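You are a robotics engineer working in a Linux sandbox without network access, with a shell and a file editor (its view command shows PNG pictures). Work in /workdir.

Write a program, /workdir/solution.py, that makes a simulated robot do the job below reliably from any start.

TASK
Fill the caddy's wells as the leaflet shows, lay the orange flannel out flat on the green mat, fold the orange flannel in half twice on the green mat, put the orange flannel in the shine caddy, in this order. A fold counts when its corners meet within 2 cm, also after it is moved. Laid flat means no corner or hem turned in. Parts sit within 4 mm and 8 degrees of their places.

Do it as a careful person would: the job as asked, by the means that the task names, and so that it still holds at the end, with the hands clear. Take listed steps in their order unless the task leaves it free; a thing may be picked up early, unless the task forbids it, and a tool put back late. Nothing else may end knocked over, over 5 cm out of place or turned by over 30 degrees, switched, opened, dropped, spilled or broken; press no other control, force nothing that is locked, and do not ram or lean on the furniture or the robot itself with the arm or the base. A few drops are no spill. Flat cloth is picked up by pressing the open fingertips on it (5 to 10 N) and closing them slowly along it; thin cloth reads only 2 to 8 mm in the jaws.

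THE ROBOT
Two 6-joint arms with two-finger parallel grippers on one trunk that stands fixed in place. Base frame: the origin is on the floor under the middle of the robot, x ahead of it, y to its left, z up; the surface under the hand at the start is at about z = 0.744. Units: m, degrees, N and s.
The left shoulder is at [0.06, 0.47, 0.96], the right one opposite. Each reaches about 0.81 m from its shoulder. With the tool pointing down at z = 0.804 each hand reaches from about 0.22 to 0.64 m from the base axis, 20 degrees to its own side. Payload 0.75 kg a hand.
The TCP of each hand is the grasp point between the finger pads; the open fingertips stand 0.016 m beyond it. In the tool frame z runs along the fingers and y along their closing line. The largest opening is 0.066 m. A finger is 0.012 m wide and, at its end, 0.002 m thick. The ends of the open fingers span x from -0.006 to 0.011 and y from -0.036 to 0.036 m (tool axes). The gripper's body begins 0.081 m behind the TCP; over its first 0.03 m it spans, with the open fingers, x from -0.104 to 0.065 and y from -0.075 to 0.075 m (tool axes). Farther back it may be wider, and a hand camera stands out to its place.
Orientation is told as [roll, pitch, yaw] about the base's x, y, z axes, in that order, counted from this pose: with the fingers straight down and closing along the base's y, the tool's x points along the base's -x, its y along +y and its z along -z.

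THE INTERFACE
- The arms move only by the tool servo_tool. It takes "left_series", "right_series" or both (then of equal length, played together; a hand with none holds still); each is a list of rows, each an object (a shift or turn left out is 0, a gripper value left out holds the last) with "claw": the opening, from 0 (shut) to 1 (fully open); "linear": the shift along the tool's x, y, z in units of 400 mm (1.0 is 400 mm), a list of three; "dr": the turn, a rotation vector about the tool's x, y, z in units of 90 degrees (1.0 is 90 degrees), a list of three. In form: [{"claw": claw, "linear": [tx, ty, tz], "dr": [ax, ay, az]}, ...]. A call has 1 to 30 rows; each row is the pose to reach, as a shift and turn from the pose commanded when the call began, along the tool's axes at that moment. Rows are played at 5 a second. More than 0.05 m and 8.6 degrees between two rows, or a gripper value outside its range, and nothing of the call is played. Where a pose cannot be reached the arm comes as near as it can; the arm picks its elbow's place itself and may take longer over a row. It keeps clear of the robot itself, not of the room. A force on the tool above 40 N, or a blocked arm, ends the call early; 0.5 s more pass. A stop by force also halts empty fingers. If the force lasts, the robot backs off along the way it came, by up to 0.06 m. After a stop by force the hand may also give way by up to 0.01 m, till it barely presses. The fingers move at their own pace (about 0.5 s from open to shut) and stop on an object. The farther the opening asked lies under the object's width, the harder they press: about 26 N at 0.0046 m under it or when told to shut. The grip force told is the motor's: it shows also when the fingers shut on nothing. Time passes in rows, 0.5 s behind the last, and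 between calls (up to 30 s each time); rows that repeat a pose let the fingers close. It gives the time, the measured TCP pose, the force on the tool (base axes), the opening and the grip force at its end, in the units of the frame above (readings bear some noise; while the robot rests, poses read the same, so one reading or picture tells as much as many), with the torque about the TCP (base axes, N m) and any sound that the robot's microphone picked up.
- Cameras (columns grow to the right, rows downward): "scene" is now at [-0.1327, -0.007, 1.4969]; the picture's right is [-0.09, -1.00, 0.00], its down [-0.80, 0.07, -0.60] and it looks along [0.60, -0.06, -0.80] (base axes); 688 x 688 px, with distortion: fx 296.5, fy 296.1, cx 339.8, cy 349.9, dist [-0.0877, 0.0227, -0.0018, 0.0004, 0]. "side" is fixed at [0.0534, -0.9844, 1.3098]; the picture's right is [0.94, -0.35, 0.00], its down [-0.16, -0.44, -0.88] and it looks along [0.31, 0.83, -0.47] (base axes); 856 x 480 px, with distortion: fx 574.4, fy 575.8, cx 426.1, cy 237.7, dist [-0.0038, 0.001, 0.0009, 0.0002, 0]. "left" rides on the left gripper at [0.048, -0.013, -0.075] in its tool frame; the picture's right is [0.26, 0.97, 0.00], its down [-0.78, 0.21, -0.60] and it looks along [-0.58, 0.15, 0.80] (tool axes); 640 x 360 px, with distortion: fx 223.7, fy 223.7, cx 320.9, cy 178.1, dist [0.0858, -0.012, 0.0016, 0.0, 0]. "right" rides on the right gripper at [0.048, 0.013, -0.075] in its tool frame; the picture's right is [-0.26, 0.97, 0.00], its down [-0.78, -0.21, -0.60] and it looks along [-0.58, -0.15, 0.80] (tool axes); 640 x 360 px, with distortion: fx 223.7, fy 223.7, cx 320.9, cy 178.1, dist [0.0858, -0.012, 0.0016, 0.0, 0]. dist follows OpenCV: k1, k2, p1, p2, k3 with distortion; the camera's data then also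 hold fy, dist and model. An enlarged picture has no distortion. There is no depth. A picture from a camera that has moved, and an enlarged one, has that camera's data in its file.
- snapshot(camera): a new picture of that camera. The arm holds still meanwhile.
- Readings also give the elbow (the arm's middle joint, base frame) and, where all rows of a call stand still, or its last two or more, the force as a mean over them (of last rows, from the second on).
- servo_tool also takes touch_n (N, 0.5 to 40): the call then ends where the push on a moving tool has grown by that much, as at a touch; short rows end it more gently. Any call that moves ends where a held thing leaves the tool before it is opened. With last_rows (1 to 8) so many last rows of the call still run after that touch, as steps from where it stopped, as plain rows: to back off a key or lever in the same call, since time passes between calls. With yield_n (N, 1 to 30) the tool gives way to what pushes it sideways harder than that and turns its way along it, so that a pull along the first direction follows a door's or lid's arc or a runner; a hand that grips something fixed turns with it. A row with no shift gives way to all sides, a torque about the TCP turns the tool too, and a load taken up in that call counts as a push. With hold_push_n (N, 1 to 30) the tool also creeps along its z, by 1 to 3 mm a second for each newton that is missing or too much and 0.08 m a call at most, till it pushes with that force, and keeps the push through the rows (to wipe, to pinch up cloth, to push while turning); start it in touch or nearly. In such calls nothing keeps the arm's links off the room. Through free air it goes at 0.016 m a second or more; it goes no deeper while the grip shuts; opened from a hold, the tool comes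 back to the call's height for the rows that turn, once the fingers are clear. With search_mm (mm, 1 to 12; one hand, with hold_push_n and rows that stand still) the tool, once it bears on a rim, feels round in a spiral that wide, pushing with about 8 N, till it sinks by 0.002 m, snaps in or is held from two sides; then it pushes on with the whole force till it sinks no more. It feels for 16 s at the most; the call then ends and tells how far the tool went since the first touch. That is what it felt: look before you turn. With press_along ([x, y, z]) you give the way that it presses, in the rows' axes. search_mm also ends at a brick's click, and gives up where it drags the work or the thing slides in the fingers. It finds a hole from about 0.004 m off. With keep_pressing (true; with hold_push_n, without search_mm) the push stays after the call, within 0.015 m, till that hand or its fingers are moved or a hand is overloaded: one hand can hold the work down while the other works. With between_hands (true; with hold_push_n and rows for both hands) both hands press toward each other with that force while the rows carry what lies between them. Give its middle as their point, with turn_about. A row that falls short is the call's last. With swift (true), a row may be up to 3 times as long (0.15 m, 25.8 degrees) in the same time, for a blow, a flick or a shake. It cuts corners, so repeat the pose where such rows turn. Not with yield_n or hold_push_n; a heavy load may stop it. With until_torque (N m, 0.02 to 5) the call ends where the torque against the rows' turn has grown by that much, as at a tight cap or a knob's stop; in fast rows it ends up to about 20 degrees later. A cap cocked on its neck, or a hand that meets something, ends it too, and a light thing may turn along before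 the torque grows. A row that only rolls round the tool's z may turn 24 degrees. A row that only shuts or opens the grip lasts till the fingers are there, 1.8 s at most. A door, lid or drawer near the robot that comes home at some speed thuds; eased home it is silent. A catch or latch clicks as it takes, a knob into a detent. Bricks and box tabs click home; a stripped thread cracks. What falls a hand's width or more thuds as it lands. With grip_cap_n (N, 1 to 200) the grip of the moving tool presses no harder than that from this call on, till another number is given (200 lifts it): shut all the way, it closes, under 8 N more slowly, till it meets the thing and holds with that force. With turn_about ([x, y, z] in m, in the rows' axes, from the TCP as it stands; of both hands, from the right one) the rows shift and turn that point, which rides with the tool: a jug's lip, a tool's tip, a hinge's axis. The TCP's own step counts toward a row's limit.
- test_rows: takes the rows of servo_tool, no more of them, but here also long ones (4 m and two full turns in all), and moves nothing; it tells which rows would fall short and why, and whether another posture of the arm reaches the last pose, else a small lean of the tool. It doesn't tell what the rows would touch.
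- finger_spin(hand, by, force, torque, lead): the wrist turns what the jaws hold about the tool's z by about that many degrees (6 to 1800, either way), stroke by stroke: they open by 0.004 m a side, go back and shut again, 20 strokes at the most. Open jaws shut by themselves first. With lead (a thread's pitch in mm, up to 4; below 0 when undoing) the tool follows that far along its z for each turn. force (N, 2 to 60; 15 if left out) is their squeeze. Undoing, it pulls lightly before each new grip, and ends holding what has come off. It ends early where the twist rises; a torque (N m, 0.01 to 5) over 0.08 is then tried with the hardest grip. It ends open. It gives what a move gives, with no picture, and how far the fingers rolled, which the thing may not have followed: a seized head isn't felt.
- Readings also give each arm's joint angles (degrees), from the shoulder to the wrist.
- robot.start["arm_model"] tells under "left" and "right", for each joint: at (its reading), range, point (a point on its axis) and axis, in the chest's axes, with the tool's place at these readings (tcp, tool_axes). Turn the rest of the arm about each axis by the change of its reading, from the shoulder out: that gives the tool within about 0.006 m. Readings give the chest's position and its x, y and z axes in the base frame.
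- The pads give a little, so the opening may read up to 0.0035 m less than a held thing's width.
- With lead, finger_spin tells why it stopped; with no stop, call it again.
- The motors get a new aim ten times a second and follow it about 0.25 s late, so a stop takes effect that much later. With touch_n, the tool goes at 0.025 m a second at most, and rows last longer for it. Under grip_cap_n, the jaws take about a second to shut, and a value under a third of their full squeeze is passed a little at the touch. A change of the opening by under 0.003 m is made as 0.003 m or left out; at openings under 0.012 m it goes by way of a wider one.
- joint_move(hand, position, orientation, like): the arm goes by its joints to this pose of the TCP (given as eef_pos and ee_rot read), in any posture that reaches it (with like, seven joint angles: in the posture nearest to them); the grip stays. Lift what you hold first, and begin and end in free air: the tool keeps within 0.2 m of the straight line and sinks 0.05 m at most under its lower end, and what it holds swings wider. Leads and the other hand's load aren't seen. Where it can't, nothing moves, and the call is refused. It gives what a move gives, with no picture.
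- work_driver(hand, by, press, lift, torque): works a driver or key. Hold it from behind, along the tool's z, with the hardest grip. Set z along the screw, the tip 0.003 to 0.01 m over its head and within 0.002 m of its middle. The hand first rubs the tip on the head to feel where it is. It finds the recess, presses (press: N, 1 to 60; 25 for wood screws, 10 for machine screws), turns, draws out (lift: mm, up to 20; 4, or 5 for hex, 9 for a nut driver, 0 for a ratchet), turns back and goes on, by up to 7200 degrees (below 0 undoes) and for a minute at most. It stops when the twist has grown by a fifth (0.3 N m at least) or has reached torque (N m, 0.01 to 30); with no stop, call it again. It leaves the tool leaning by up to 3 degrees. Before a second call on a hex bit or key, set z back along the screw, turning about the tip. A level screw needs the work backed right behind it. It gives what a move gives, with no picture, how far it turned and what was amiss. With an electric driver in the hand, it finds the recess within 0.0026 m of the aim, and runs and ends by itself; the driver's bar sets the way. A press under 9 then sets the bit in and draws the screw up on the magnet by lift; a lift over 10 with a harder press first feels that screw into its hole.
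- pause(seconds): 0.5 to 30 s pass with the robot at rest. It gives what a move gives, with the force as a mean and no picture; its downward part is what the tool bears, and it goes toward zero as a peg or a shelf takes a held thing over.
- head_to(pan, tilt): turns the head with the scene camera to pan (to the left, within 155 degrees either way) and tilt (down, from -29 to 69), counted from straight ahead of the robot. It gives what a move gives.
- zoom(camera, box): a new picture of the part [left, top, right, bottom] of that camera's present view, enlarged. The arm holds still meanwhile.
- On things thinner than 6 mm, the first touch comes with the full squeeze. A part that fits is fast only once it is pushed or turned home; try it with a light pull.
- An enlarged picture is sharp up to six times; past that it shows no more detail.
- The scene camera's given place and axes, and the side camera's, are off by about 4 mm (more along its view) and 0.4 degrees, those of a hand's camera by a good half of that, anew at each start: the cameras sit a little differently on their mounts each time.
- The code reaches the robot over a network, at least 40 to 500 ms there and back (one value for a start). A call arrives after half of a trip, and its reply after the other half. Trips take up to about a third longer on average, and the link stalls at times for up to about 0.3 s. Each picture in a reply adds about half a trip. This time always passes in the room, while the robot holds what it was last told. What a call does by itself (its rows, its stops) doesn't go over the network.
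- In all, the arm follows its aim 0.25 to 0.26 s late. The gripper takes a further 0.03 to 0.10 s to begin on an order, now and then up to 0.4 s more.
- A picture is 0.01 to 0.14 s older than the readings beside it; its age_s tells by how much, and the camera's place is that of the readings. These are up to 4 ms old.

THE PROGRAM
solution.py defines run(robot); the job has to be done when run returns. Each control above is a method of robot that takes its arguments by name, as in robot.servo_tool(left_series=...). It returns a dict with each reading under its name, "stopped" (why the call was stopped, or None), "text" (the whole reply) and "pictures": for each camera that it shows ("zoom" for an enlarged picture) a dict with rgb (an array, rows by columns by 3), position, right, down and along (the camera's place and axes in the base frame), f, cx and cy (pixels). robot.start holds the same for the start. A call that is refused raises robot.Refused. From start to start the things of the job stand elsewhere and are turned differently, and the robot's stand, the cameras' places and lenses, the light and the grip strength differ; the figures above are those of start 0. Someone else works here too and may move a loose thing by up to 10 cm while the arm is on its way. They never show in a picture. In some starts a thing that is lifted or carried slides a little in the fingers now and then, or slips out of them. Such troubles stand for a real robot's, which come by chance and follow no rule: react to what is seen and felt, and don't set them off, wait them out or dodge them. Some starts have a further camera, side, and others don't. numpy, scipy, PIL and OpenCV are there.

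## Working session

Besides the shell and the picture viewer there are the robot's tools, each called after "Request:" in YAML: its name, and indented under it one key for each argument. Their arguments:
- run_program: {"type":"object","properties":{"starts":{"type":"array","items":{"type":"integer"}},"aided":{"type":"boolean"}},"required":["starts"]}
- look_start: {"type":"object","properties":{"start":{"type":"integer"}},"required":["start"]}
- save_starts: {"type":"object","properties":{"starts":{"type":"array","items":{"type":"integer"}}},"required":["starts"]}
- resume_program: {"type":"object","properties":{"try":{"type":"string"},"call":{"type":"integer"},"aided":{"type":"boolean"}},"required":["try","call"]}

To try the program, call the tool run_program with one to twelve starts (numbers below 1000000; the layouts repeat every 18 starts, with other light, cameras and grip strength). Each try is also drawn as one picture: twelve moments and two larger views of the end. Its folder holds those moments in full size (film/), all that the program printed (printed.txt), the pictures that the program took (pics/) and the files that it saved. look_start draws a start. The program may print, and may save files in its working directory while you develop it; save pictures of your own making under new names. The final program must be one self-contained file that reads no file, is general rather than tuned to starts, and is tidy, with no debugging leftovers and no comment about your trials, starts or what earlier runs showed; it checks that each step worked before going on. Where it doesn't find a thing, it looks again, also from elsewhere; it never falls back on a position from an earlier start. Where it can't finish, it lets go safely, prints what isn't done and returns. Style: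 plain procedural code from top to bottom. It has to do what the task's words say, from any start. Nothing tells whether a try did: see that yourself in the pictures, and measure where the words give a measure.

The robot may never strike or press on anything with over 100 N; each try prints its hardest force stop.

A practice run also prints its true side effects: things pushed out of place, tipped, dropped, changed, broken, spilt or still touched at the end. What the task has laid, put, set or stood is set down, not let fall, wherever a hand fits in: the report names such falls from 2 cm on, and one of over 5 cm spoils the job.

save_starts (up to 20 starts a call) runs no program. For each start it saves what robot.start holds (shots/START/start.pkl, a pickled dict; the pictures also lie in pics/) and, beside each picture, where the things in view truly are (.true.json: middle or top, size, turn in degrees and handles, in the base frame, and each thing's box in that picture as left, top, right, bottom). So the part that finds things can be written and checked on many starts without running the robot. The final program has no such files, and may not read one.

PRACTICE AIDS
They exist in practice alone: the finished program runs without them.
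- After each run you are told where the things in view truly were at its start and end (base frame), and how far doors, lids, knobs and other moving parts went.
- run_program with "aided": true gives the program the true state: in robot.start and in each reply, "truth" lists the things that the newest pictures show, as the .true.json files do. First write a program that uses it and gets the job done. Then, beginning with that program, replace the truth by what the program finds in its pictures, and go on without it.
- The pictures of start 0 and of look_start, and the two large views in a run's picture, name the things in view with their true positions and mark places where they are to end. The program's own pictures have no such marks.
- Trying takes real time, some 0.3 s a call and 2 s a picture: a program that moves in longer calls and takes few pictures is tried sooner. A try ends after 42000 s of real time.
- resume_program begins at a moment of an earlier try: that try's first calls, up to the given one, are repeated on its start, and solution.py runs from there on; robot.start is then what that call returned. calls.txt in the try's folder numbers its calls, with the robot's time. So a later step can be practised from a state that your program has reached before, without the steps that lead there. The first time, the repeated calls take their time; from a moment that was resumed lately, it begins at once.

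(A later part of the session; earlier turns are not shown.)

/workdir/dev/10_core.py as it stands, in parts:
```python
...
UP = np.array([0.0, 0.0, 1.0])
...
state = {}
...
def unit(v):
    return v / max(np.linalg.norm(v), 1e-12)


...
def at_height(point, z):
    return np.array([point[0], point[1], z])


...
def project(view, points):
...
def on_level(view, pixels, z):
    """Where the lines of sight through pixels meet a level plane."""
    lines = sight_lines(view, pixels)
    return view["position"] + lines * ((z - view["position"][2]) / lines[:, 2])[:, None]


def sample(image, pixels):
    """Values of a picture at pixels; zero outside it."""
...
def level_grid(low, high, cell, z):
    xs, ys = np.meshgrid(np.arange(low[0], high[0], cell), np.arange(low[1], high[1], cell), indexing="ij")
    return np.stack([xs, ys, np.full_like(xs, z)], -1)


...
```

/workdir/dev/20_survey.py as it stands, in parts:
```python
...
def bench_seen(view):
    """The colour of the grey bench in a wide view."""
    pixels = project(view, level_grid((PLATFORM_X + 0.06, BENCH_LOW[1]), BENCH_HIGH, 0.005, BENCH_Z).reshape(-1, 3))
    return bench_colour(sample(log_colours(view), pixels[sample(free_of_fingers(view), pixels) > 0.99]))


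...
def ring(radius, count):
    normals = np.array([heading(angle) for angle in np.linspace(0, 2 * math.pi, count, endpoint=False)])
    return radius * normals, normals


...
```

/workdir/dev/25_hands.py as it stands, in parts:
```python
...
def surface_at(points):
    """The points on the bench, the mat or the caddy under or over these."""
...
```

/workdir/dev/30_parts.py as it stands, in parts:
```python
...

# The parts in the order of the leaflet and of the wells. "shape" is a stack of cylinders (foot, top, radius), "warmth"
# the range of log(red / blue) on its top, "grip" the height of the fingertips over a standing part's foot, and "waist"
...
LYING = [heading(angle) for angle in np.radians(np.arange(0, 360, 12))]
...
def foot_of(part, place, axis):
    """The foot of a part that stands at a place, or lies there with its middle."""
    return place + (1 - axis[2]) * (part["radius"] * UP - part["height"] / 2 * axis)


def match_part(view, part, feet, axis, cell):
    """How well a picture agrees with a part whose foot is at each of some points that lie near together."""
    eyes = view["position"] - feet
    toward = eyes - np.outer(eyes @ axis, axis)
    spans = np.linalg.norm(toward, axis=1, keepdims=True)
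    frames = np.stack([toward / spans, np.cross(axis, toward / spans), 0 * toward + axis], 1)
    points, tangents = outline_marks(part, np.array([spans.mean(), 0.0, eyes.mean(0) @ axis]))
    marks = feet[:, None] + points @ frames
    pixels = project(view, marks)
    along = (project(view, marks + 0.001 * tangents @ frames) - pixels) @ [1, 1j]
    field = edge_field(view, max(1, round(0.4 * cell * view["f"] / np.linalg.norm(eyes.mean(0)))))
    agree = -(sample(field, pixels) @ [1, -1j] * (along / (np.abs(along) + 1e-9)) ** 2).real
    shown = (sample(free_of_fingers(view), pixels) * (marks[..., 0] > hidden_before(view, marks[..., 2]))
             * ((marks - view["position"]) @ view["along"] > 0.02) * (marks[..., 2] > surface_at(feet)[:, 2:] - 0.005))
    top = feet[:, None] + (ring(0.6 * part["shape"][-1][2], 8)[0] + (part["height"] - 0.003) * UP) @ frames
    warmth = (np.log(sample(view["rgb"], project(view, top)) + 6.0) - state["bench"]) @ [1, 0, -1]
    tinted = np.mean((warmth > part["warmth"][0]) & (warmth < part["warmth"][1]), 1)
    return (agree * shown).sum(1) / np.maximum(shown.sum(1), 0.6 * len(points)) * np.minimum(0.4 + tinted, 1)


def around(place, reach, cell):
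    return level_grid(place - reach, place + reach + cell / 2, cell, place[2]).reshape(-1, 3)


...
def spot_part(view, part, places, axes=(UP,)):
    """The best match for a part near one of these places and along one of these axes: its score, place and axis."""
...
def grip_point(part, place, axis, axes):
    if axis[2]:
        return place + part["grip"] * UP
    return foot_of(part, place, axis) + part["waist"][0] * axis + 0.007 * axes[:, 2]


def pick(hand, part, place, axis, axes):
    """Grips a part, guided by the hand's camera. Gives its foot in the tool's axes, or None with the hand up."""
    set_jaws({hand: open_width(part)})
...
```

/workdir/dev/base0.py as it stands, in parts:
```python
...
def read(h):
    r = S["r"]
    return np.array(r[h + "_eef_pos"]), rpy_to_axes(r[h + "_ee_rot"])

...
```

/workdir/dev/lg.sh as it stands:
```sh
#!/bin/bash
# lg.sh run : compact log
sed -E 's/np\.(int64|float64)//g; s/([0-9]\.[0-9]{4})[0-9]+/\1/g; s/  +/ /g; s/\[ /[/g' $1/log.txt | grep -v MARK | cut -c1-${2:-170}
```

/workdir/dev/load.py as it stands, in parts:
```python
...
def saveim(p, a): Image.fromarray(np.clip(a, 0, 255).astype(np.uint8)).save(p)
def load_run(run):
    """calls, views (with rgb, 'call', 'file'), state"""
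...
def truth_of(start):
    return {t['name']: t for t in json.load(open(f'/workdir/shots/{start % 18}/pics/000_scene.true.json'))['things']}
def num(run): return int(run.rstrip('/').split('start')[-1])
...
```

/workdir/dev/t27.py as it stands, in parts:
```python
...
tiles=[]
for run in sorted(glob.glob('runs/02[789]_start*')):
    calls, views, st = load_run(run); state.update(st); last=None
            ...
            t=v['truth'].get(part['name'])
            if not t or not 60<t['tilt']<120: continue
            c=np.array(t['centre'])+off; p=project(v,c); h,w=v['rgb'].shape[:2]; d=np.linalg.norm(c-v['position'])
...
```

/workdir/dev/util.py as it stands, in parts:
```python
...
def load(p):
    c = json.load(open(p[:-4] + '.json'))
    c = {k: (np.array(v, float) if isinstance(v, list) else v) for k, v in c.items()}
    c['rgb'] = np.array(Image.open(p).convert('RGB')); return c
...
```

```bash
cd /workdir && for s in 22 14 12 5; do echo == $s; dev/lg.sh runs/030_start$s 150 | grep  "seated\|TROUBLE\|STOPPED\|STAND\|Error\|TIPPED\|TOPPLED\|SEEN" | sed -E 's/right \[.*//' | cut -c1-110| head -42; dev/lg.sh runs/030_start$s 150 | grep WELLS | tail -1|cut -c1-40; done
```

```text
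== 22
7 t8 SEEN wax tin 0 0.85 [0.3441 0.173 0.74 ] [0. 0. 1.] [0.343, 0.172, 0.753] 0
47 t65 seated 0.0064 
55 t72 SEEN dauber 0 0.77 [0.3529 0.3052 0.74 ] [0. 0. 1.] [0.35, 0.304, 0.779] 0
74 t100 TOPPLED dauber
79 t105 SEEN dauber 0 0.24 [0.5962 0.1679 0.74 ] [0. 0. 1.] [0.201, 0.133, 0.012] 96
79 t105 SEEN dauber 0 0.26 [0.6404 0.2272 0.74 ] [0.5299 0.848 0. ] [0.201, 0.133, 0.012] 96
80 t105 SEEN dauber 1 0.26 [0.36 -0.3743 0.759 ] [0. 0. 1.] [0.201, 0.133, 0.012] 96
80 t105 SEEN dauber 1 0.42 [0.4097 -0.3714 0.759 ] [0.9781 -0.2079 0. ] [0.201, 0.133, 0.012] 96
82 t131 SEEN dauber 2 0.22 [0.2225 0.3791 0.74 ] [0. 0. 1.] [0.201, 0.133, 0.012] 96
82 t131 SEEN dauber 2 0.37 [0.2671 0.2455 0.74 ] [0.2079 -0.9781 0. ] [0.201, 0.133, 0.012] 96
84 t136 SEEN dauber 3 0.15 [0.1893 0.1455 0.74 ] [0. 0. 1.] [0.201, 0.133, 0.012] 96
84 t136 SEEN dauber 3 0.24 [0.2422 0.1513 0.74 ] [0.9903 -0.1392 0. ] [0.201, 0.133, 0.012] 96
87 t146 SEEN dauber 4 0.21 [0.2142 -0.0997 0.74 ] [0. 0. 1.] [0.201, 0.133, 0.012] 96
87 t146 SEEN dauber 4 0.19 [0.238 -0.1211 0.74 ] [0.9903 0.1392 0. ] [0.201, 0.133, 0.012] 96
89 t150 SEEN dauber 5 0.39 [0.3709 -0.3619 0.759 ] [0. 0. 1.] [0.201, 0.133, 0.012] 96
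89 t150 SEEN dauber 5 0.29 [0.3721 -0.3765 0.759 ] [-0. 1. 0.] [0.201, 0.133, 0.012] 96
91 t154 SEEN dauber 6 0.26 [0.3644 -0.4487 0.759 ] [0. 0. 1.] [0.201, 0.133, 0.012] 96
91 t154 SEEN dauber 6 0.33 [0.354 -0.5581 0.759 ] [-0.9613 -0.2756 0. ] [0.201, 0.133, 0.012] 96
94 t164 SEEN dauber 7 0.11 [0.4685 0.3515 0.74 ] [0. 0. 1.] [0.201, 0.133, 0.012] 96
94 t164 SEEN dauber 7 0.14 [0.5659 0.2796 0.74 ] [0.1736 -0.9848 0. ] [0.201, 0.133, 0.012] 96
96 t168 SEEN dauber 8 0.19 [0.4448 0.1558 0.74 ] [0. 0. 1.] [0.201, 0.133, 0.012] 96
96 t168 SEEN dauber 8 0.14 [0.4621 0.1329 0.74 ] [0.0349 0.9994 0. ] [0.201, 0.133, 0.012] 96
99 t178 SEEN dauber 9 0.03 [0.415 -0.0134 0.744 ] [0. 0. 1.] [0.201, 0.133, 0.012] 96
99 t178 SEEN dauber 9 0.07 [0.5553 0.0207 0.744 ] [0.9848 0.1736 0. ] [0.201, 0.133, 0.012] 96
101 t182 SEEN dauber 10 0.40 [0.4354 -0.3595 0.746 ] [0. 0. 1.] [0.201, 0.133, 0.012] 96
101 t182 SEEN dauber 10 0.32 [0.4464 -0.3548 0.746 ] [0.1045 -0.9945 0. ] [0.201, 0.133, 0.012] 96
103 t187 SEEN dauber 11 0.33 [0.3865 -0.5 0.759 ] [0. 0. 1.] [0.201, 0.133, 0.012] 96
103 t187 SEEN dauber 11 0.39 [0.3747 -0.4265 0.759 ] [-0.2756 0.9613 0. ] [0.201, 0.133, 0.012] 96
103 t187 TROUBLE the dauber was not found
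77 t105 WELLS [0] [('0.86', array([-0., 
== 14
7 t8 SEEN wax tin 0 0.71 [0.232 0.5551 0.74 ] [0. 0. 1.] [0.238, 0.553, 0.753] 0
27 t40 TOPPLED wax tin
32 t47 SEEN wax tin 0 0.33 [0.5587 0.6291 0.74 ] [0. 0. 1.] [0.3, -0.105, 0.771] 87
32 t47 SEEN wax tin 0 0.43 [0.5674 0.6287 0.74 ] [0.2079 -0.9781 0. ] [0.3, -0.105, 0.771] 87
33 t47 SEEN wax tin 1 0.29 [0.2316 -0.1561 0.759 ] [0. 0. 1.] [0.3, -0.105, 0.771] 87
33 t47 SEEN wax tin 1 0.48 [0.293 -0.1042 0.744 ] [0.766 -0.6428 0. ] [0.3, -0.105, 0.771] 87
35 t74 SEEN wax tin 2 0.20 [0.3415 0.5167 0.74 ] [0. 0. 1.] [0.3, -0.105, 0.771] 87
35 t74 SEEN wax tin 2 0.28 [0.3723 0.5211 0.74 ] [0.6157 -0.788 0. ] [0.3, -0.105, 0.771] 87
37 t77 SEEN wax tin 3 0.31 [0.2103 0.3105 0.74 ] [0. 0. 1.] [0.3, -0.105, 0.771] 87
37 t77 SEEN wax tin 3 0.23 [0.2205 0.2941 0.74 ] [0.9903 -0.1392 0. ] [0.3, -0.105, 0.771] 87
39 t81 SEEN wax tin 4 0.04 [0.1969 0.1752 0.744 ] [0. 0. 1.] [0.3, -0.105, 0.771] 87
39 t81 SEEN wax tin 4 0.06 [0.2275 0.1348 0.744 ] [-1. 0. 0.] [0.3, -0.105, 0.771] 87
42 t91 SEEN wax tin 5 0.40 [0.2998 -0.1685 0.746 ] [0. 0. 1.] [0.3, -0.105, 0.771] 87
42 t91 SEEN wax tin 5 0.67 [0.3365 -0.1295 0.74 ] [0. -1. 0.] [0.3, -0.105, 0.771] 87
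42 t91 STAND UP right -0.6108 0
54 t112 SEEN wax tin 0 0.33 [0.5749 0.0015 0.74 ] [0. 0. 1.] [0.3, -0.105, 0.771] 87
54 t112 SEEN wax tin 0 0.43 [0.5679 -0.0833 0.74 ] [-0.1392 -0.9903 0. ] [0.3, -0.105, 0.771] 87
55 t112 SEEN wax tin 1 0.29 [0.2314 -0.156 0.759 ] [0. 0. 1.] [0.3, -0.105, 0.771] 87
55 t112 SEEN wax tin 1 0.48 [0.293 -0.1042 0.744 ] [0.766 -0.6428 0. ] [0.3, -0.105, 0.771] 87
57 t141 SEEN wax tin 2 0.21 [0.3409 0.5164 0.74 ] [0. 0. 1.] [0.3, -0.105, 0.771] 87
57 t141 SEEN wax tin 2 0.26 [0.3706 0.5224 0.74 ] [0.6947 -0.7193 0. ] [0.3, -0.105, 0.771] 87
59 t145 SEEN wax tin 3 0.33 [0.2105 0.311 0.74 ] [0. 0. 1.] [0.3, -0.105, 0.771] 87
59 t145 SEEN wax tin 3 0.15 [0.2403 0.3155 0.74 ] [-0.8829 0.4695 0. ] [0.3, -0.105, 0.771] 87
61 t150 SEEN wax tin 4 0.08 [0.196 0.0993 0.744 ] [0. 0. 1.] [0.3, -0.105, 0.771] 87
61 t150 SEEN wax tin 4 0.10 [0.2282 0.0874 0.744 ] [-0.9976 -0.0698 0. ] [0.3, -0.105, 0.771] 87
64 t160 SEEN wax tin 5 0.38 [0.2993 -0.1685 0.746 ] [0. 0. 1.] [0.3, -0.105, 0.771] 87
64 t160 SEEN wax tin 5 0.67 [0.3369 -0.1291 0.74 ] [0. -1. 0.] [0.3, -0.105, 0.771] 87
64 t160 STAND UP right -0.6108 0
76 t180 SEEN wax tin 0 0.33 [0.5589 0.6292 0.74 ] [0. 0. 1.] [0.3, -0.105, 0.771] 87
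76 t180 SEEN wax tin 0 0.44 [0.5674 0.6288 0.74 ] [0.2079 -0.9781 0. ] [0.3, -0.105, 0.771] 87
77 t180 SEEN wax tin 1 0.27 [0.2303 -0.156 0.759 ] [0. 0. 1.] [0.3, -0.105, 0.771] 87
77 t180 SEEN wax tin 1 0.48 [0.293 -0.1042 0.744 ] [0.766 -0.6428 0. ] [0.3, -0.105, 0.771] 87
79 t209 SEEN wax tin 2 0.18 [0.3437 0.5164 0.74 ] [0. 0. 1.] [0.3, -0.105, 0.771] 87
79 t209 SEEN wax tin 2 0.26 [0.3711 0.5226 0.74 ] [0.6947 -0.7193 0. ] [0.3, -0.105, 0.771] 87
81 t212 SEEN wax tin 3 0.32 [0.2099 0.3107 0.74 ] [0. 0. 1.] [0.3, -0.105, 0.771] 87
81 t212 SEEN wax tin 3 0.21 [0.2099 0.3143 0.74 ] [0.309 -0.9511 0. ] [0.3, -0.105, 0.771] 87
83 t216 SEEN wax tin 4 0.08 [0.1955 0.1004 0.744 ] [0. 0. 1.] [0.3, -0.105, 0.771] 87
83 t216 SEEN wax tin 4 0.10 [0.2282 0.0911 0.744 ] [-0.9976 -0.0698 0. ] [0.3, -0.105, 0.771] 87
86 t227 SEEN wax tin 5 0.38 [0.2995 -0.1688 0.746 ] [0. 0. 1.] [0.3, -0.105, 0.771] 87
86 t227 SEEN wax tin 5 0.67 [0.3365 -0.1293 0.74 ] [0. -1. 0.] [0.3, -0.105, 0.771] 87
86 t227 STAND UP right -0.6108 0
98 t247 SEEN wax tin 0 0.33 [0.5748 0.0015 0.74 ] [0. 0. 1.] [0.3, -0.105, 0.771] 87
426 t1233 WELLS [] [('0.20', array([-6.,
== 12
7 t8 SEEN wax tin 0 0.71 [0.2386 0.2208 0.74 ] [0. 0. 1.] [0.24, 0.217, 0.753] 0
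26 t42 TOPPLED wax tin
31 t48 SEEN wax tin 0 0.88 [0.3798 -0.0777 0.744 ] [0. 0. 1.] [0.38, -0.082, 0.757] 0
52 t80 seated 0.0069 
60 t89 SEEN dauber 0 0.77 [0.2631 0.4281 0.74 ] [0. 0. 1.] [0.265, 0.424, 0.779] 0
79 t121 TOPPLED dauber
84 t126 SEEN dauber 0 0.28 [0.6068 0.4844 0.74 ] [0. 0. 1.] [0.341, 0.141, 0.752] 96
84 t126 SEEN dauber 0 0.57 [0.3403 0.1458 0.74 ] [0.5878 0.809 0. ] [0.341, 0.141, 0.752] 96
84 t126 STAND UP left -0.6108 0
96 t160 SEEN dauber 0 0.28 [0.607 0.4845 0.74 ] [0. 0. 1.] [0.341, 0.141, 0.752] 96
96 t160 SEEN dauber 0 0.34 [0.5145 0.3155 0.74 ] [-0.4695 -0.8829 0. ] [0.341, 0.141, 0.752] 96
97 t160 SEEN dauber 1 0.31 [0.6105 -0.1709 0.74 ] [0. 0. 1.] [0.341, 0.141, 0.752] 96
97 t160 SEEN dauber 1 0.31 [0.2857 -0.3912 0.759 ] [0.6691 -0.7431 0. ] [0.341, 0.141, 0.752] 96
99 t191 SEEN dauber 2 0.06 [0.3475 0.3484 0.74 ] [0. 0. 1.] [0.341, 0.141, 0.752] 96
99 t191 SEEN dauber 2 0.11 [0.3755 0.2707 0.74 ] [0.8829 0.4695 0. ] [0.341, 0.141, 0.752] 96
101 t196 SEEN dauber 3 0.17 [0.3173 0.188 0.74 ] [0. 0. 1.] [0.341, 0.141, 0.752] 96
101 t196 SEEN dauber 3 0.25 [0.3395 0.1809 0.74 ] [-0.309 -0.9511 0. ] [0.341, 0.141, 0.752] 96
104 t207 SEEN dauber 4 0.11 [0.1998 -0.0719 0.74 ] [0. 0. 1.] [0.341, 0.141, 0.752] 96
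104 t207 SEEN dauber 4 0.10 [0.2013 -0.0337 0.74 ] [-1. 0. 0.] [0.341, 0.141, 0.752] 96
106 t212 SEEN dauber 5 0.38 [0.2767 -0.3103 0.759 ] [0. 0. 1.] [0.341, 0.141, 0.752] 96
106 t212 SEEN dauber 5 0.34 [0.2813 -0.3282 0.759 ] [0.1045 0.9945 0. ] [0.341, 0.141, 0.752] 96
108 t216 SEEN dauber 6 0.38 [0.2788 -0.4995 0.759 ] [0. 0. 1.] [0.341, 0.141, 0.752] 96
108 t216 SEEN dauber 6 0.40 [0.2912 -0.3788 0.759 ] [0.6691 0.7431 0. ] [0.341, 0.141, 0.752] 96
111 t227 SEEN dauber 7 0.36 [0.4609 0.3108 0.74 ] [0. 0. 1.] [0.341, 0.141, 0.752] 96
111 t227 SEEN dauber 7 0.33 [0.4845 0.3092 0.74 ] [0.9613 0.2756 0. ] [0.341, 0.141, 0.752] 96
113 t231 SEEN dauber 8 0.40 [0.3529 0.1699 0.74 ] [0. 0. 1.] [0.341, 0.141, 0.752] 96
113 t231 SEEN dauber 8 0.25 [0.3653 0.1318 0.74 ] [-0.7193 0.6947 0. ] [0.341, 0.141, 0.752] 96
116 t242 SEEN dauber 9 0.06 [0.5662 -0.0295 0.744 ] [0. 0. 1.] [0.341, 0.141, 0.752] 96
116 t242 SEEN dauber 9 0.08 [0.5526 0.0447 0.744 ] [0.0349 0.9994 0. ] [0.341, 0.141, 0.752] 96
118 t246 SEEN dauber 10 0.24 [0.4165 -0.3014 0.746 ] [0. 0. 1.] [0.341, 0.141, 0.752] 96
118 t246 SEEN dauber 10 0.31 [0.446 -0.3009 0.746 ] [0.0349 -0.9994 0. ] [0.341, 0.141, 0.752] 96
120 t251 SEEN dauber 11 0.23 [0.429 -0.5146 0.746 ] [0. 0. 1.] [0.341, 0.141, 0.752] 96
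120 t251 SEEN dauber 11 0.25 [0.501 -0.4715 0.746 ] [-0.0349 -0.9994 0. ] [0.341, 0.141, 0.752] 96
120 t251 TROUBLE the dauber was not found
94 t160 WELLS [0] [('0.87', array([1., 1
== 5
7 t8 SEEN wax tin 0 0.85 [0.3536 0.5138 0.74 ] [0. 0. 1.] [0.352, 0.513, 0.753] 0
49 t69 seated 0.0088 
57 t76 SEEN dauber 0 0.70 [0.3386 0.3031 0.74 ] [0. 0. 1.] [0.337, 0.302, 0.779] 0
76 t102 TOPPLED dauber
81 t107 SEEN dauber 0 0.25 [0.4206 0.2993 0.74 ] [0. 0. 1.] [0.342, 0.155, 0.756] 96
81 t107 SEEN dauber 0 0.35 [0.504 0.3364 0.74 ] [0.9994 0.0349 0. ] [0.342, 0.155, 0.756] 96
82 t107 SEEN dauber 1 0.28 [0.3185 -0.1809 0.759 ] [0. 0. 1.] [0.342, 0.155, 0.756] 96
82 t107 SEEN dauber 1 0.36 [0.336 -0.2398 0.759 ] [0.9272 -0.3746 0. ] [0.342, 0.155, 0.756] 96
84 t135 SEEN dauber 2 0.16 [0.2115 0.4692 0.74 ] [0. 0. 1.] [0.342, 0.155, 0.756] 96
84 t135 SEEN dauber 2 0.22 [0.1708 0.549 0.74 ] [0.9994 0.0349 0. ] [0.342, 0.155, 0.756] 96
86 t139 SEEN dauber 3 0.31 [0.2203 0.3904 0.74 ] [0. 0. 1.] [0.342, 0.155, 0.756] 96
86 t139 SEEN dauber 3 0.27 [0.1963 0.308 0.74 ] [0.9976 0.0698 0. ] [0.342, 0.155, 0.756] 96
88 t144 SEEN dauber 4 0.22 [0.1917 0.1418 0.74 ] [0. 0. 1.] [0.342, 0.155, 0.756] 96
88 t144 SEEN dauber 4 0.32 [0.3405 0.156 0.744 ] [-0.309 0.9511 0. ] [0.342, 0.155, 0.756] 96
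91 t154 SEEN dauber 5 0.32 [0.322 -0.1834 0.759 ] [0. 0. 1.] [0.342, 0.155, 0.756] 96
91 t154 SEEN dauber 5 0.38 [0.2516 -0.1576 0.74 ] [1. 0. 0.] [0.342, 0.155, 0.756] 96
93 t158 SEEN dauber 6 0.32 [0.3184 -0.354 0.759 ] [0. 0. 1.] [0.342, 0.155, 0.756] 96
93 t158 SEEN dauber 6 0.42 [0.3499 -0.2965 0.759 ] [0.9903 0.1392 0. ] [0.342, 0.155, 0.756] 96
96 t169 SEEN dauber 7 0.19 [0.5007 0.4699 0.74 ] [0. 0. 1.] [0.342, 0.155, 0.756] 96
96 t169 SEEN dauber 7 0.31 [0.5152 0.4113 0.74 ] [-0.309 0.9511 0. ] [0.342, 0.155, 0.756] 96
98 t173 SEEN dauber 8 0.24 [0.4364 0.3265 0.74 ] [0. 0. 1.] [0.342, 0.155, 0.756] 96
98 t173 SEEN dauber 8 0.22 [0.5615 0.3691 0.74 ] [0.9397 0.342 0. ] [0.342, 0.155, 0.756] 96
100 t177 SEEN dauber 9 0.11 [0.3663 0.1405 0.744 ] [0. 0. 1.] [0.342, 0.155, 0.756] 96
100 t177 SEEN dauber 9 0.07 [0.3534 0.1444 0.744 ] [0.4067 -0.9135 0. ] [0.342, 0.155, 0.756] 96
103 t187 SEEN dauber 10 0.22 [0.4117 -0.1554 0.746 ] [0. 0. 1.] [0.342, 0.155, 0.756] 96
103 t187 SEEN dauber 10 0.30 [0.4297 -0.1696 0.746 ] [-0. 1. 0.] [0.342, 0.155, 0.756] 96
105 t191 SEEN dauber 11 0.31 [0.3734 -0.3179 0.746 ] [0. 0. 1.] [0.342, 0.155, 0.756] 96
105 t191 SEEN dauber 11 0.27 [0.4416 -0.3629 0.746 ] [0.0349 0.9994 0. ] [0.342, 0.155, 0.756] 96
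105 t191 TROUBLE the dauber was not found
79 t107 WELLS [0] [('0.87', array([0., -
```

```bash
cd /workdir && sed -i "s#runs/02\[789\]_start\*#runs/030_start*#; s/if not t or not 60<t\['tilt'\]<120: continue/if not t or not 60<t['tilt']<120 or t['centre'][2]<.5: continue/" dev/t27.py && python3 dev/t27.py | head -30; dev/lg.sh runs/030_start12 150 | grep -A6 "STAND UP"
```

```text
0 runs/030_start12 84 None dauber 0.58 [2. 1.] [0.5878 0.809 ] 96
1 runs/030_start12 87 left dauber 0.42 [-2. -0.] [0.6428 0.766 ] 96
2 runs/030_start14 30 None wax tin 0.47 [-4. -0.] [ 0.766  -0.6428] 87
3 runs/030_start14 32 None wax tin 0.49 [-5. -1.] [ 0.766  -0.6428] 87
4 runs/030_start14 33 None wax tin 0.48 [-5. -0.] [ 0.766  -0.6428] 87
5 runs/030_start14 42 right wax tin 0.57 [-2. -1.] [ 0.7431 -0.6691] 87
6 runs/030_start14 45 right wax tin 0.72 [-7.  0.] [ 0.788  -0.6157] 87
7 runs/030_start14 64 right wax tin 0.44 [-11.  -9.] [ 0.6691 -0.7431] 87
8 runs/030_start14 353 right wax tin 0.72 [-7.  1.] [ 0.766  -0.6428] 87
9 runs/030_start5 81 None dauber 0.30 [-3.  2.] [-0.4067  0.9135] 96
84 t126 STAND UP left -0.6108 0
87 t148 CLOSE left dauber 0.42 [0.3365 0.1449 0.74 ] [0.6428 0.766 0. ] [0.341, 0.141, 0.752]
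94 t160 WELLS [0] [('0.87', array([1., 1.])), ('0.20', array([-4., 4.])), ('0.03', array([1., -2.])), ('0.15', array([-2., 4.]))]
96 t160 SEEN dauber 0 0.28 [0.607 0.4845 0.74 ] [0. 0. 1.] [0.341, 0.141, 0.752] 96
96 t160 SEEN dauber 0 0.34 [0.5145 0.3155 0.74 ] [-0.4695 -0.8829 0. ] [0.341, 0.141, 0.752] 96
97 t160 SEEN dauber 1 0.31 [0.6105 -0.1709 0.74 ] [0. 0. 1.] [0.341, 0.141, 0.752] 96
97 t160 SEEN dauber 1 0.31 [0.2857 -0.3912 0.759 ] [0.6691 -0.7431 0. ] [0.341, 0.141, 0.752] 96
```

View /workdir/pics/m.png

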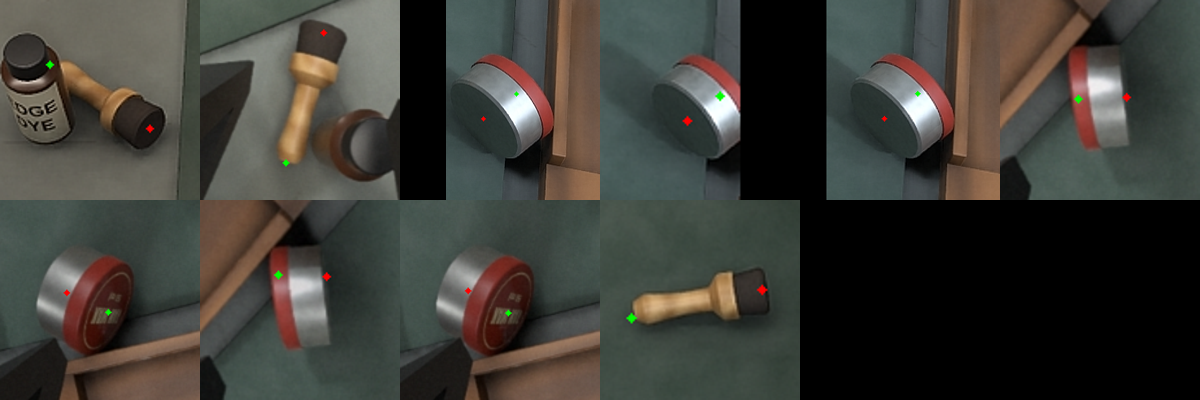

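```bash
cd /workdir && python3 - <<'E'
p='dev/30_parts.py'; s=open(p).read()
def rep(a,b):
    global s
    assert s.count(a)==1,(a,s.count(a)); s=s.replace(a,b)
a=s.index('# The parts in the order'); b=s.index('LYING = ')
s=s[:a]+'''# Colours as weights of log red, green and blue, and the range of their sum, taken relative to the bench.
RED, WOOD, GREY = ((1, -1, 0), 0.4, 3.0), ((1, 0, -1), 0.25, 1.15), ((1, 0, -1), -0.4, 0.2)
BLACK, PALE, WARM = ((1, 1, 1), -9.0, -1.0), ((1, 1, 1), -0.3, 9.0), ((1, 0, -1), 0.3, 2.0)
# The parts in the order of the leaflet and of the wells. "shape" is a stack of cylinders (foot, top, radius), "top" the
# colour on top and "bands" that of the side at some heights and radii. "grip" is the height of the fingertips over a
# standing part's foot. A fallen one is taken at the height and radius of its "waist"; its axis slopes by "droop".
PARTS = [
    {"name": "wax tin", "radius": 0.028, "height": 0.027, "grip": 0.010, "waist": (0.02, 0.028), "droop": 0.0,
     "shape": [(0.0, 0.018, 0.027), (0.018, 0.0262, 0.028)], "top": WARM, "bands": [(0.022, 0.028, RED)]},
    {"name": "dauber", "radius": 0.014, "height": 0.078, "grip": 0.018, "waist": (0.022, 0.014), "droop": 0.1,
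     "shape": [(0.0, 0.018, 0.0135), (0.018, 0.026, 0.014), (0.032, 0.064, 0.0068), (0.067, 0.074, 0.0088)],
     "top": WOOD, "bands": [(0.009, 0.0135, BLACK), (0.055, 0.007, WOOD)]},
    {"name": "cream jar", "radius": 0.022, "height": 0.048, "grip": 0.018, "waist": (0.028, 0.022), "droop": 0.0,
     "shape": [(0.001, 0.033, 0.022), (0.036, 0.0473, 0.021)],
     "top": GREY, "bands": [(0.042, 0.021, BLACK), (0.006, 0.022, PALE)]},
    {"name": "edge dye bottle", "radius": 0.0165, "height": 0.075, "grip": 0.020, "waist": (0.043, 0.0165), "droop": 0.0,
     "shape": [(0.001, 0.053, 0.0165), (0.062, 0.0745, 0.0118)], "top": GREY, "bands": [(0.068, 0.0118, BLACK)]}]
'''+s[b:]
rep('''    return place + (1 - axis[2]) * (part["radius"] * UP - part["height"] / 2 * axis)
''','''    return place + (1 - axis[2]) * ((part["radius"] + 0.022 * part["droop"]) * UP - part["height"] / 2 * axis)


def coloured(view, points, colour):
    """For each row of points, the share of them that a picture shows in this colour."""
    weights, low, high = colour
    values = (np.log(sample(view["rgb"], project(view, points)) + 6.0) - state["bench"]) @ weights
    return np.mean((values > low) & (values < high), 1)
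''')
rep('''    eyes = view["position"] - feet
''','''    if axis[2]:
        bands = [(ring(0.6 * part["shape"][-1][2], 8)[0] + (part["height"] - 0.003) * UP, part["top"])]
    else:
        bands = [(ring(radius, 16)[0][[-2, -1, 0, 1, 2]] + z * UP, colour) for z, radius, colour in part["bands"]]
        axis = unit(axis - part["droop"] * UP)
    eyes = view["position"] - feet
''')
a=s.index('    top = feet[:, None] + (ring(0.6'); b=s.index('def around(')
s=s[:a]+'''    tinted = np.prod([np.minimum(0.4 + coloured(view, feet[:, None] + band @ frames, colour), 1)
                      for band, colour in bands], 0)
    return (agree * shown).sum(1) / np.maximum(shown.sum(1), 0.6 * len(points)) * tinted


'''+s[b:]
open(p,'w').write(s)
E
sed -i "s#runs/030_start\*#runs/0[23][7890]_start*#" dev/t27.py; python3 dev/t27.py | cut -c1-100
cat > dev/t28.py <<'E'
exec(open('/workdir/dev/load.py').read())
import time
def log(*a): pass
# false positives of the lying search in whole views
for run,cs in (('030_start14',(32,33,42)),('028_start26',(201,)),('029_start22',(199,)),('028_start22',(73,75)),('030_start5',(81,))):
    calls, views, st = load_run('runs/'+run); state.update(st)
    for v in views:
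        if 'dist' in v and np.any(v['dist']): state['bench']=bench_seen(v)
        if v['call'] not in cs: continue
        m=state['mat'][1]
        if 'hand' in v: places=surface_at(around(at_height(on_level(v,[[320,120]],0.75)[0],0),0.105,0.003))
        elif v['along'][1]>-0.1: places=surface_at(level_grid((0.19,-0.1),(0.66,m+0.57),0.003,0).reshape(-1,3))
        else: places=surface_at(level_grid((0.19,m-0.52),(0.66,-0.08),0.003,0).reshape(-1,3))
        for part in PARTS:
            t=time.time(); sc,pl,ax=spot_part(v,part,places,LYING); print(run,v['call'],part['name'],'%.2f'%sc,pl[:2],ax[:2],'%.0fs'%(time.time()-t),flush=True)
E
timeout 550 python3 dev/t28.py
```

```text
0 runs/027_start22 206 None dauber 0.30 [-12.  -1.] [ 0.2756 -0.9613] 71
1 runs/027_start24 166 None cream jar 0.81 [ 0. -0.] [0.866 0.5  ] 90
2 runs/027_start24 169 left cream jar 0.73 [-1. -1.] [0.8829 0.4695] 90
3 runs/027_start24 171 left cream jar 0.77 [-0. -1.] [0.866 0.5  ] 90
4 runs/027_start24 184 None cream jar 0.80 [0. 0.] [0.829  0.5592] 90
5 runs/027_start24 187 left cream jar 0.70 [-1. -1.] [0.848  0.5299] 90
6 runs/027_start24 189 left cream jar 0.77 [-1. -0.] [0.848  0.5299] 90
7 runs/027_start24 198 left cream jar 0.69 [-1. -1.] [0.866 0.5  ] 90
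8 runs/027_start26 161 None cream jar 0.80 [ 1. -0.] [-0.9903  0.1392] 90
9 runs/027_start26 164 left cream jar 0.73 [ 1. -1.] [-0.9903  0.1392] 90
10 runs/027_start26 173 left cream jar 0.71 [ 1. -0.] [-0.9903  0.1392] 90
11 runs/027_start26 208 right cream jar 0.07 [  4. -16.] [-0.309  -0.9511] 90
12 runs/027_start26 210 right cream jar 0.06 [22. 18.] [-0.9903 -0.1392] 90
13 runs/029_start14 109 None wax tin 0.48 [-6. 12.] [ 0.1045 -0.9945] 77
14 runs/029_start14 109 None dauber 0.57 [ 3. -3.] [ 0.9976 -0.0698] 106
15 runs/029_start14 112 None wax tin 0.49 [-3. -6.] [-0.1045  0.9945] 77
16 runs/029_start14 112 None dauber 0.57 [ 3. -3.] [ 0.9976 -0.0698] 106
17 runs/029_start14 121 right wax tin 0.55 [-9. -6.] [-0.1045  0.9945] 77
18 runs/029_start22 187 None cream jar 0.68 [ 2. -0.] [0.1736 0.9848] 90
19 runs/029_start22 190 right cream jar 0.75 [ 1. -0.] [0.2079 0.9781] 90
20 runs/030_start12 84 None dauber 0.63 [ 2. -1.] [0.6428 0.766 ] 96
21 runs/030_start12 87 left dauber 0.40 [-3. -0.] [0.6157 0.788 ] 96
22 runs/030_start14 30 None wax tin 0.73 [-5.  1.] [ 0.766  -0.6428] 87
23 runs/030_start14 32 None wax tin 0.68 [-6. -1.] [ 0.7431 -0.6691] 87
24 runs/030_start14 33 None wax tin 0.74 [-5.  1.] [ 0.766  -0.6428] 87
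25 runs/030_start14 42 right wax tin 0.57 [-2. -1.] [ 0.7431 -0.6691] 87
26 runs/030_start14 45 right wax tin 0.72 [-7.  0.] [ 0.788  -0.6157] 87
27 runs/030_start14 64 right wax tin 0.44 [-11.  -9.] [ 0.6691 -0.7431] 87
28 runs/030_start14 353 right wax tin 0.72 [-7.  1.] [ 0.766  -0.6428] 87
29 runs/030_start5 81 None dauber 0.36 [2. 0.] [-0.2419  0.9703] 96
030_start14 32 wax tin 0.65 [ 0.2925 -0.1027] [ 0.766  -0.6428] 16s
030_start14 32 dauber 0.39 [ 0.581  -0.1011] [1. 0.] 14s
030_start14 32 cream jar 0.59 [ 0.6193 -0.0847] [-0.1045 -0.9945] 14s
030_start14 32 edge dye bottle 0.47 [0.2917 0.4017] [0.788  0.6157] 11s
030_start14 33 wax tin 0.74 [ 0.2926 -0.1025] [ 0.788  -0.6157] 13s
030_start14 33 dauber 0.29 [ 0.5813 -0.1021] [ 0.9976 -0.0698] 13s
030_start14 33 cream jar 0.53 [ 0.5861 -0.079 ] [-0.0698 -0.9976] 12s
030_start14 33 edge dye bottle 0.32 [ 0.288  -0.1007] [-0.2756 -0.9613] 11s
030_start14 42 wax tin 0.57 [ 0.2954 -0.1041] [ 0.7431 -0.6691] 2s
030_start14 42 dauber 0.31 [ 0.3257 -0.1538] [-0.0349 -0.9994] 2s
030_start14 42 cream jar 0.45 [ 0.3032 -0.1239] [ 0.0349 -0.9994] 2s
030_start14 42 edge dye bottle 0.41 [ 0.2952 -0.1094] [-0.6947 -0.7193] 1s
028_start26 201 wax tin 0.16 [0.2047 0.3759] [-0.9511  0.309 ] 2s
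028_start26 201 dauber 0.24 [0.2176 0.4024] [0.9994 0.0349] 2s
028_start26 201 cream jar 0.35 [0.2439 0.482 ] [-1.  0.] 2s
028_start26 201 edge dye bottle 0.35 [0.2139 0.372 ] [-0.1045 -0.9945] 2s
029_start22 199 wax tin 0.16 [ 0.2429 -0.0542] [-0.9945  0.1045] 10s
029_start22 199 dauber 0.20 [ 0.2448 -0.0891] [ 0.2756 -0.9613] 11s
029_start22 199 cream jar 0.27 [ 0.2809 -0.0526] [0.9613 0.2756] 9s
029_start22 199 edge dye bottle 0.25 [ 0.2356 -0.0581] [ 0.0698 -0.9976] 8s
028_start22 73 wax tin 0.43 [ 0.5324 -0.3359] [ 0.1045 -0.9945] 2s
028_start22 73 dauber 0.39 [ 0.4391 -0.3545] [-0.0349 -0.9994] 2s
028_start22 73 cream jar 0.18 [ 0.5382 -0.3549] [-0.0698  0.9976] 2s
028_start22 73 edge dye bottle 0.41 [ 0.4465 -0.3582] [0.0349 0.9994] 2s
028_start22 75 wax tin 0.52 [ 0.5792 -0.5604] [0.0349 0.9994] 2s
028_start22 75 dauber 0.39 [ 0.3751 -0.4283] [-0.2079  0.9781] 2s
028_start22 75 cream jar 0.18 [ 0.5637 -0.5456] [-0.0349 -0.9994] 2s
028_start22 75 edge dye bottle 0.38 [ 0.5816 -0.5394] [-0.0698 -0.9976] 1s
030_start5 81 wax tin 0.36 [0.5137 0.4572] [0.1392 0.9903] 12s
030_start5 81 dauber 0.36 [0.3435 0.1551] [-0.2419  0.9703] 14s
030_start5 81 cream jar 0.55 [0.3724 0.4242] [-0.766  -0.6428] 12s
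030_start5 81 edge dye bottle 0.65 [0.4549 0.3233] [0.8829 0.4695] 10s
```

```bash
cd /workdir && cat > dev/t29.py <<'E'
exec(open('/workdir/dev/load.py').read())
def log(*a): pass
ims=[]
for run,c,pl,ax in (('030_start12',87,None,None),('030_start5',81,None,None)):
    calls, views, st = load_run('runs/'+run); state.update(st)
    t0=truth_of(num(run)); off=np.r_[st['mat'][:2]-t0['green mat']['top'][:2],0]
    for v in views:
        if 'dist' in v and np.any(v['dist']): state['bench']=bench_seen(v)
        if v['call']!=c: continue
        cc=np.array(v['truth']['dauber']['centre'])+off
        sc,pl,ax=spot_part(v,PARTS[1],surface_at(around(cc,0.02,0.003)),LYING); print(sc,pl,ax)
        f=foot_of(PARTS[1],pl,ax); a=unit(ax-0.1*UP); side=unit(np.cross(a,v['position']-f))
        g=f+np.arange(-.01,.09,.0001)[None,:,None]*a+np.arange(-.02,.02,.0001)[:,None,None]*side
        im=sample(v['rgb'],project(v,g)).copy()
        im[::50,::4]=255; im[::4,::100]=255; ims.append(im)
saveim('pics/m.png',np.concatenate(ims))
E
python3 dev/t29.py
```

```text
0.40064944407433545 [0.3356 0.1447 0.74  ] [0.6157 0.788  0.    ]
0.35758747667663227 [0.3437 0.1551 0.744 ] [-0.2419  0.9703  0.    ]
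```

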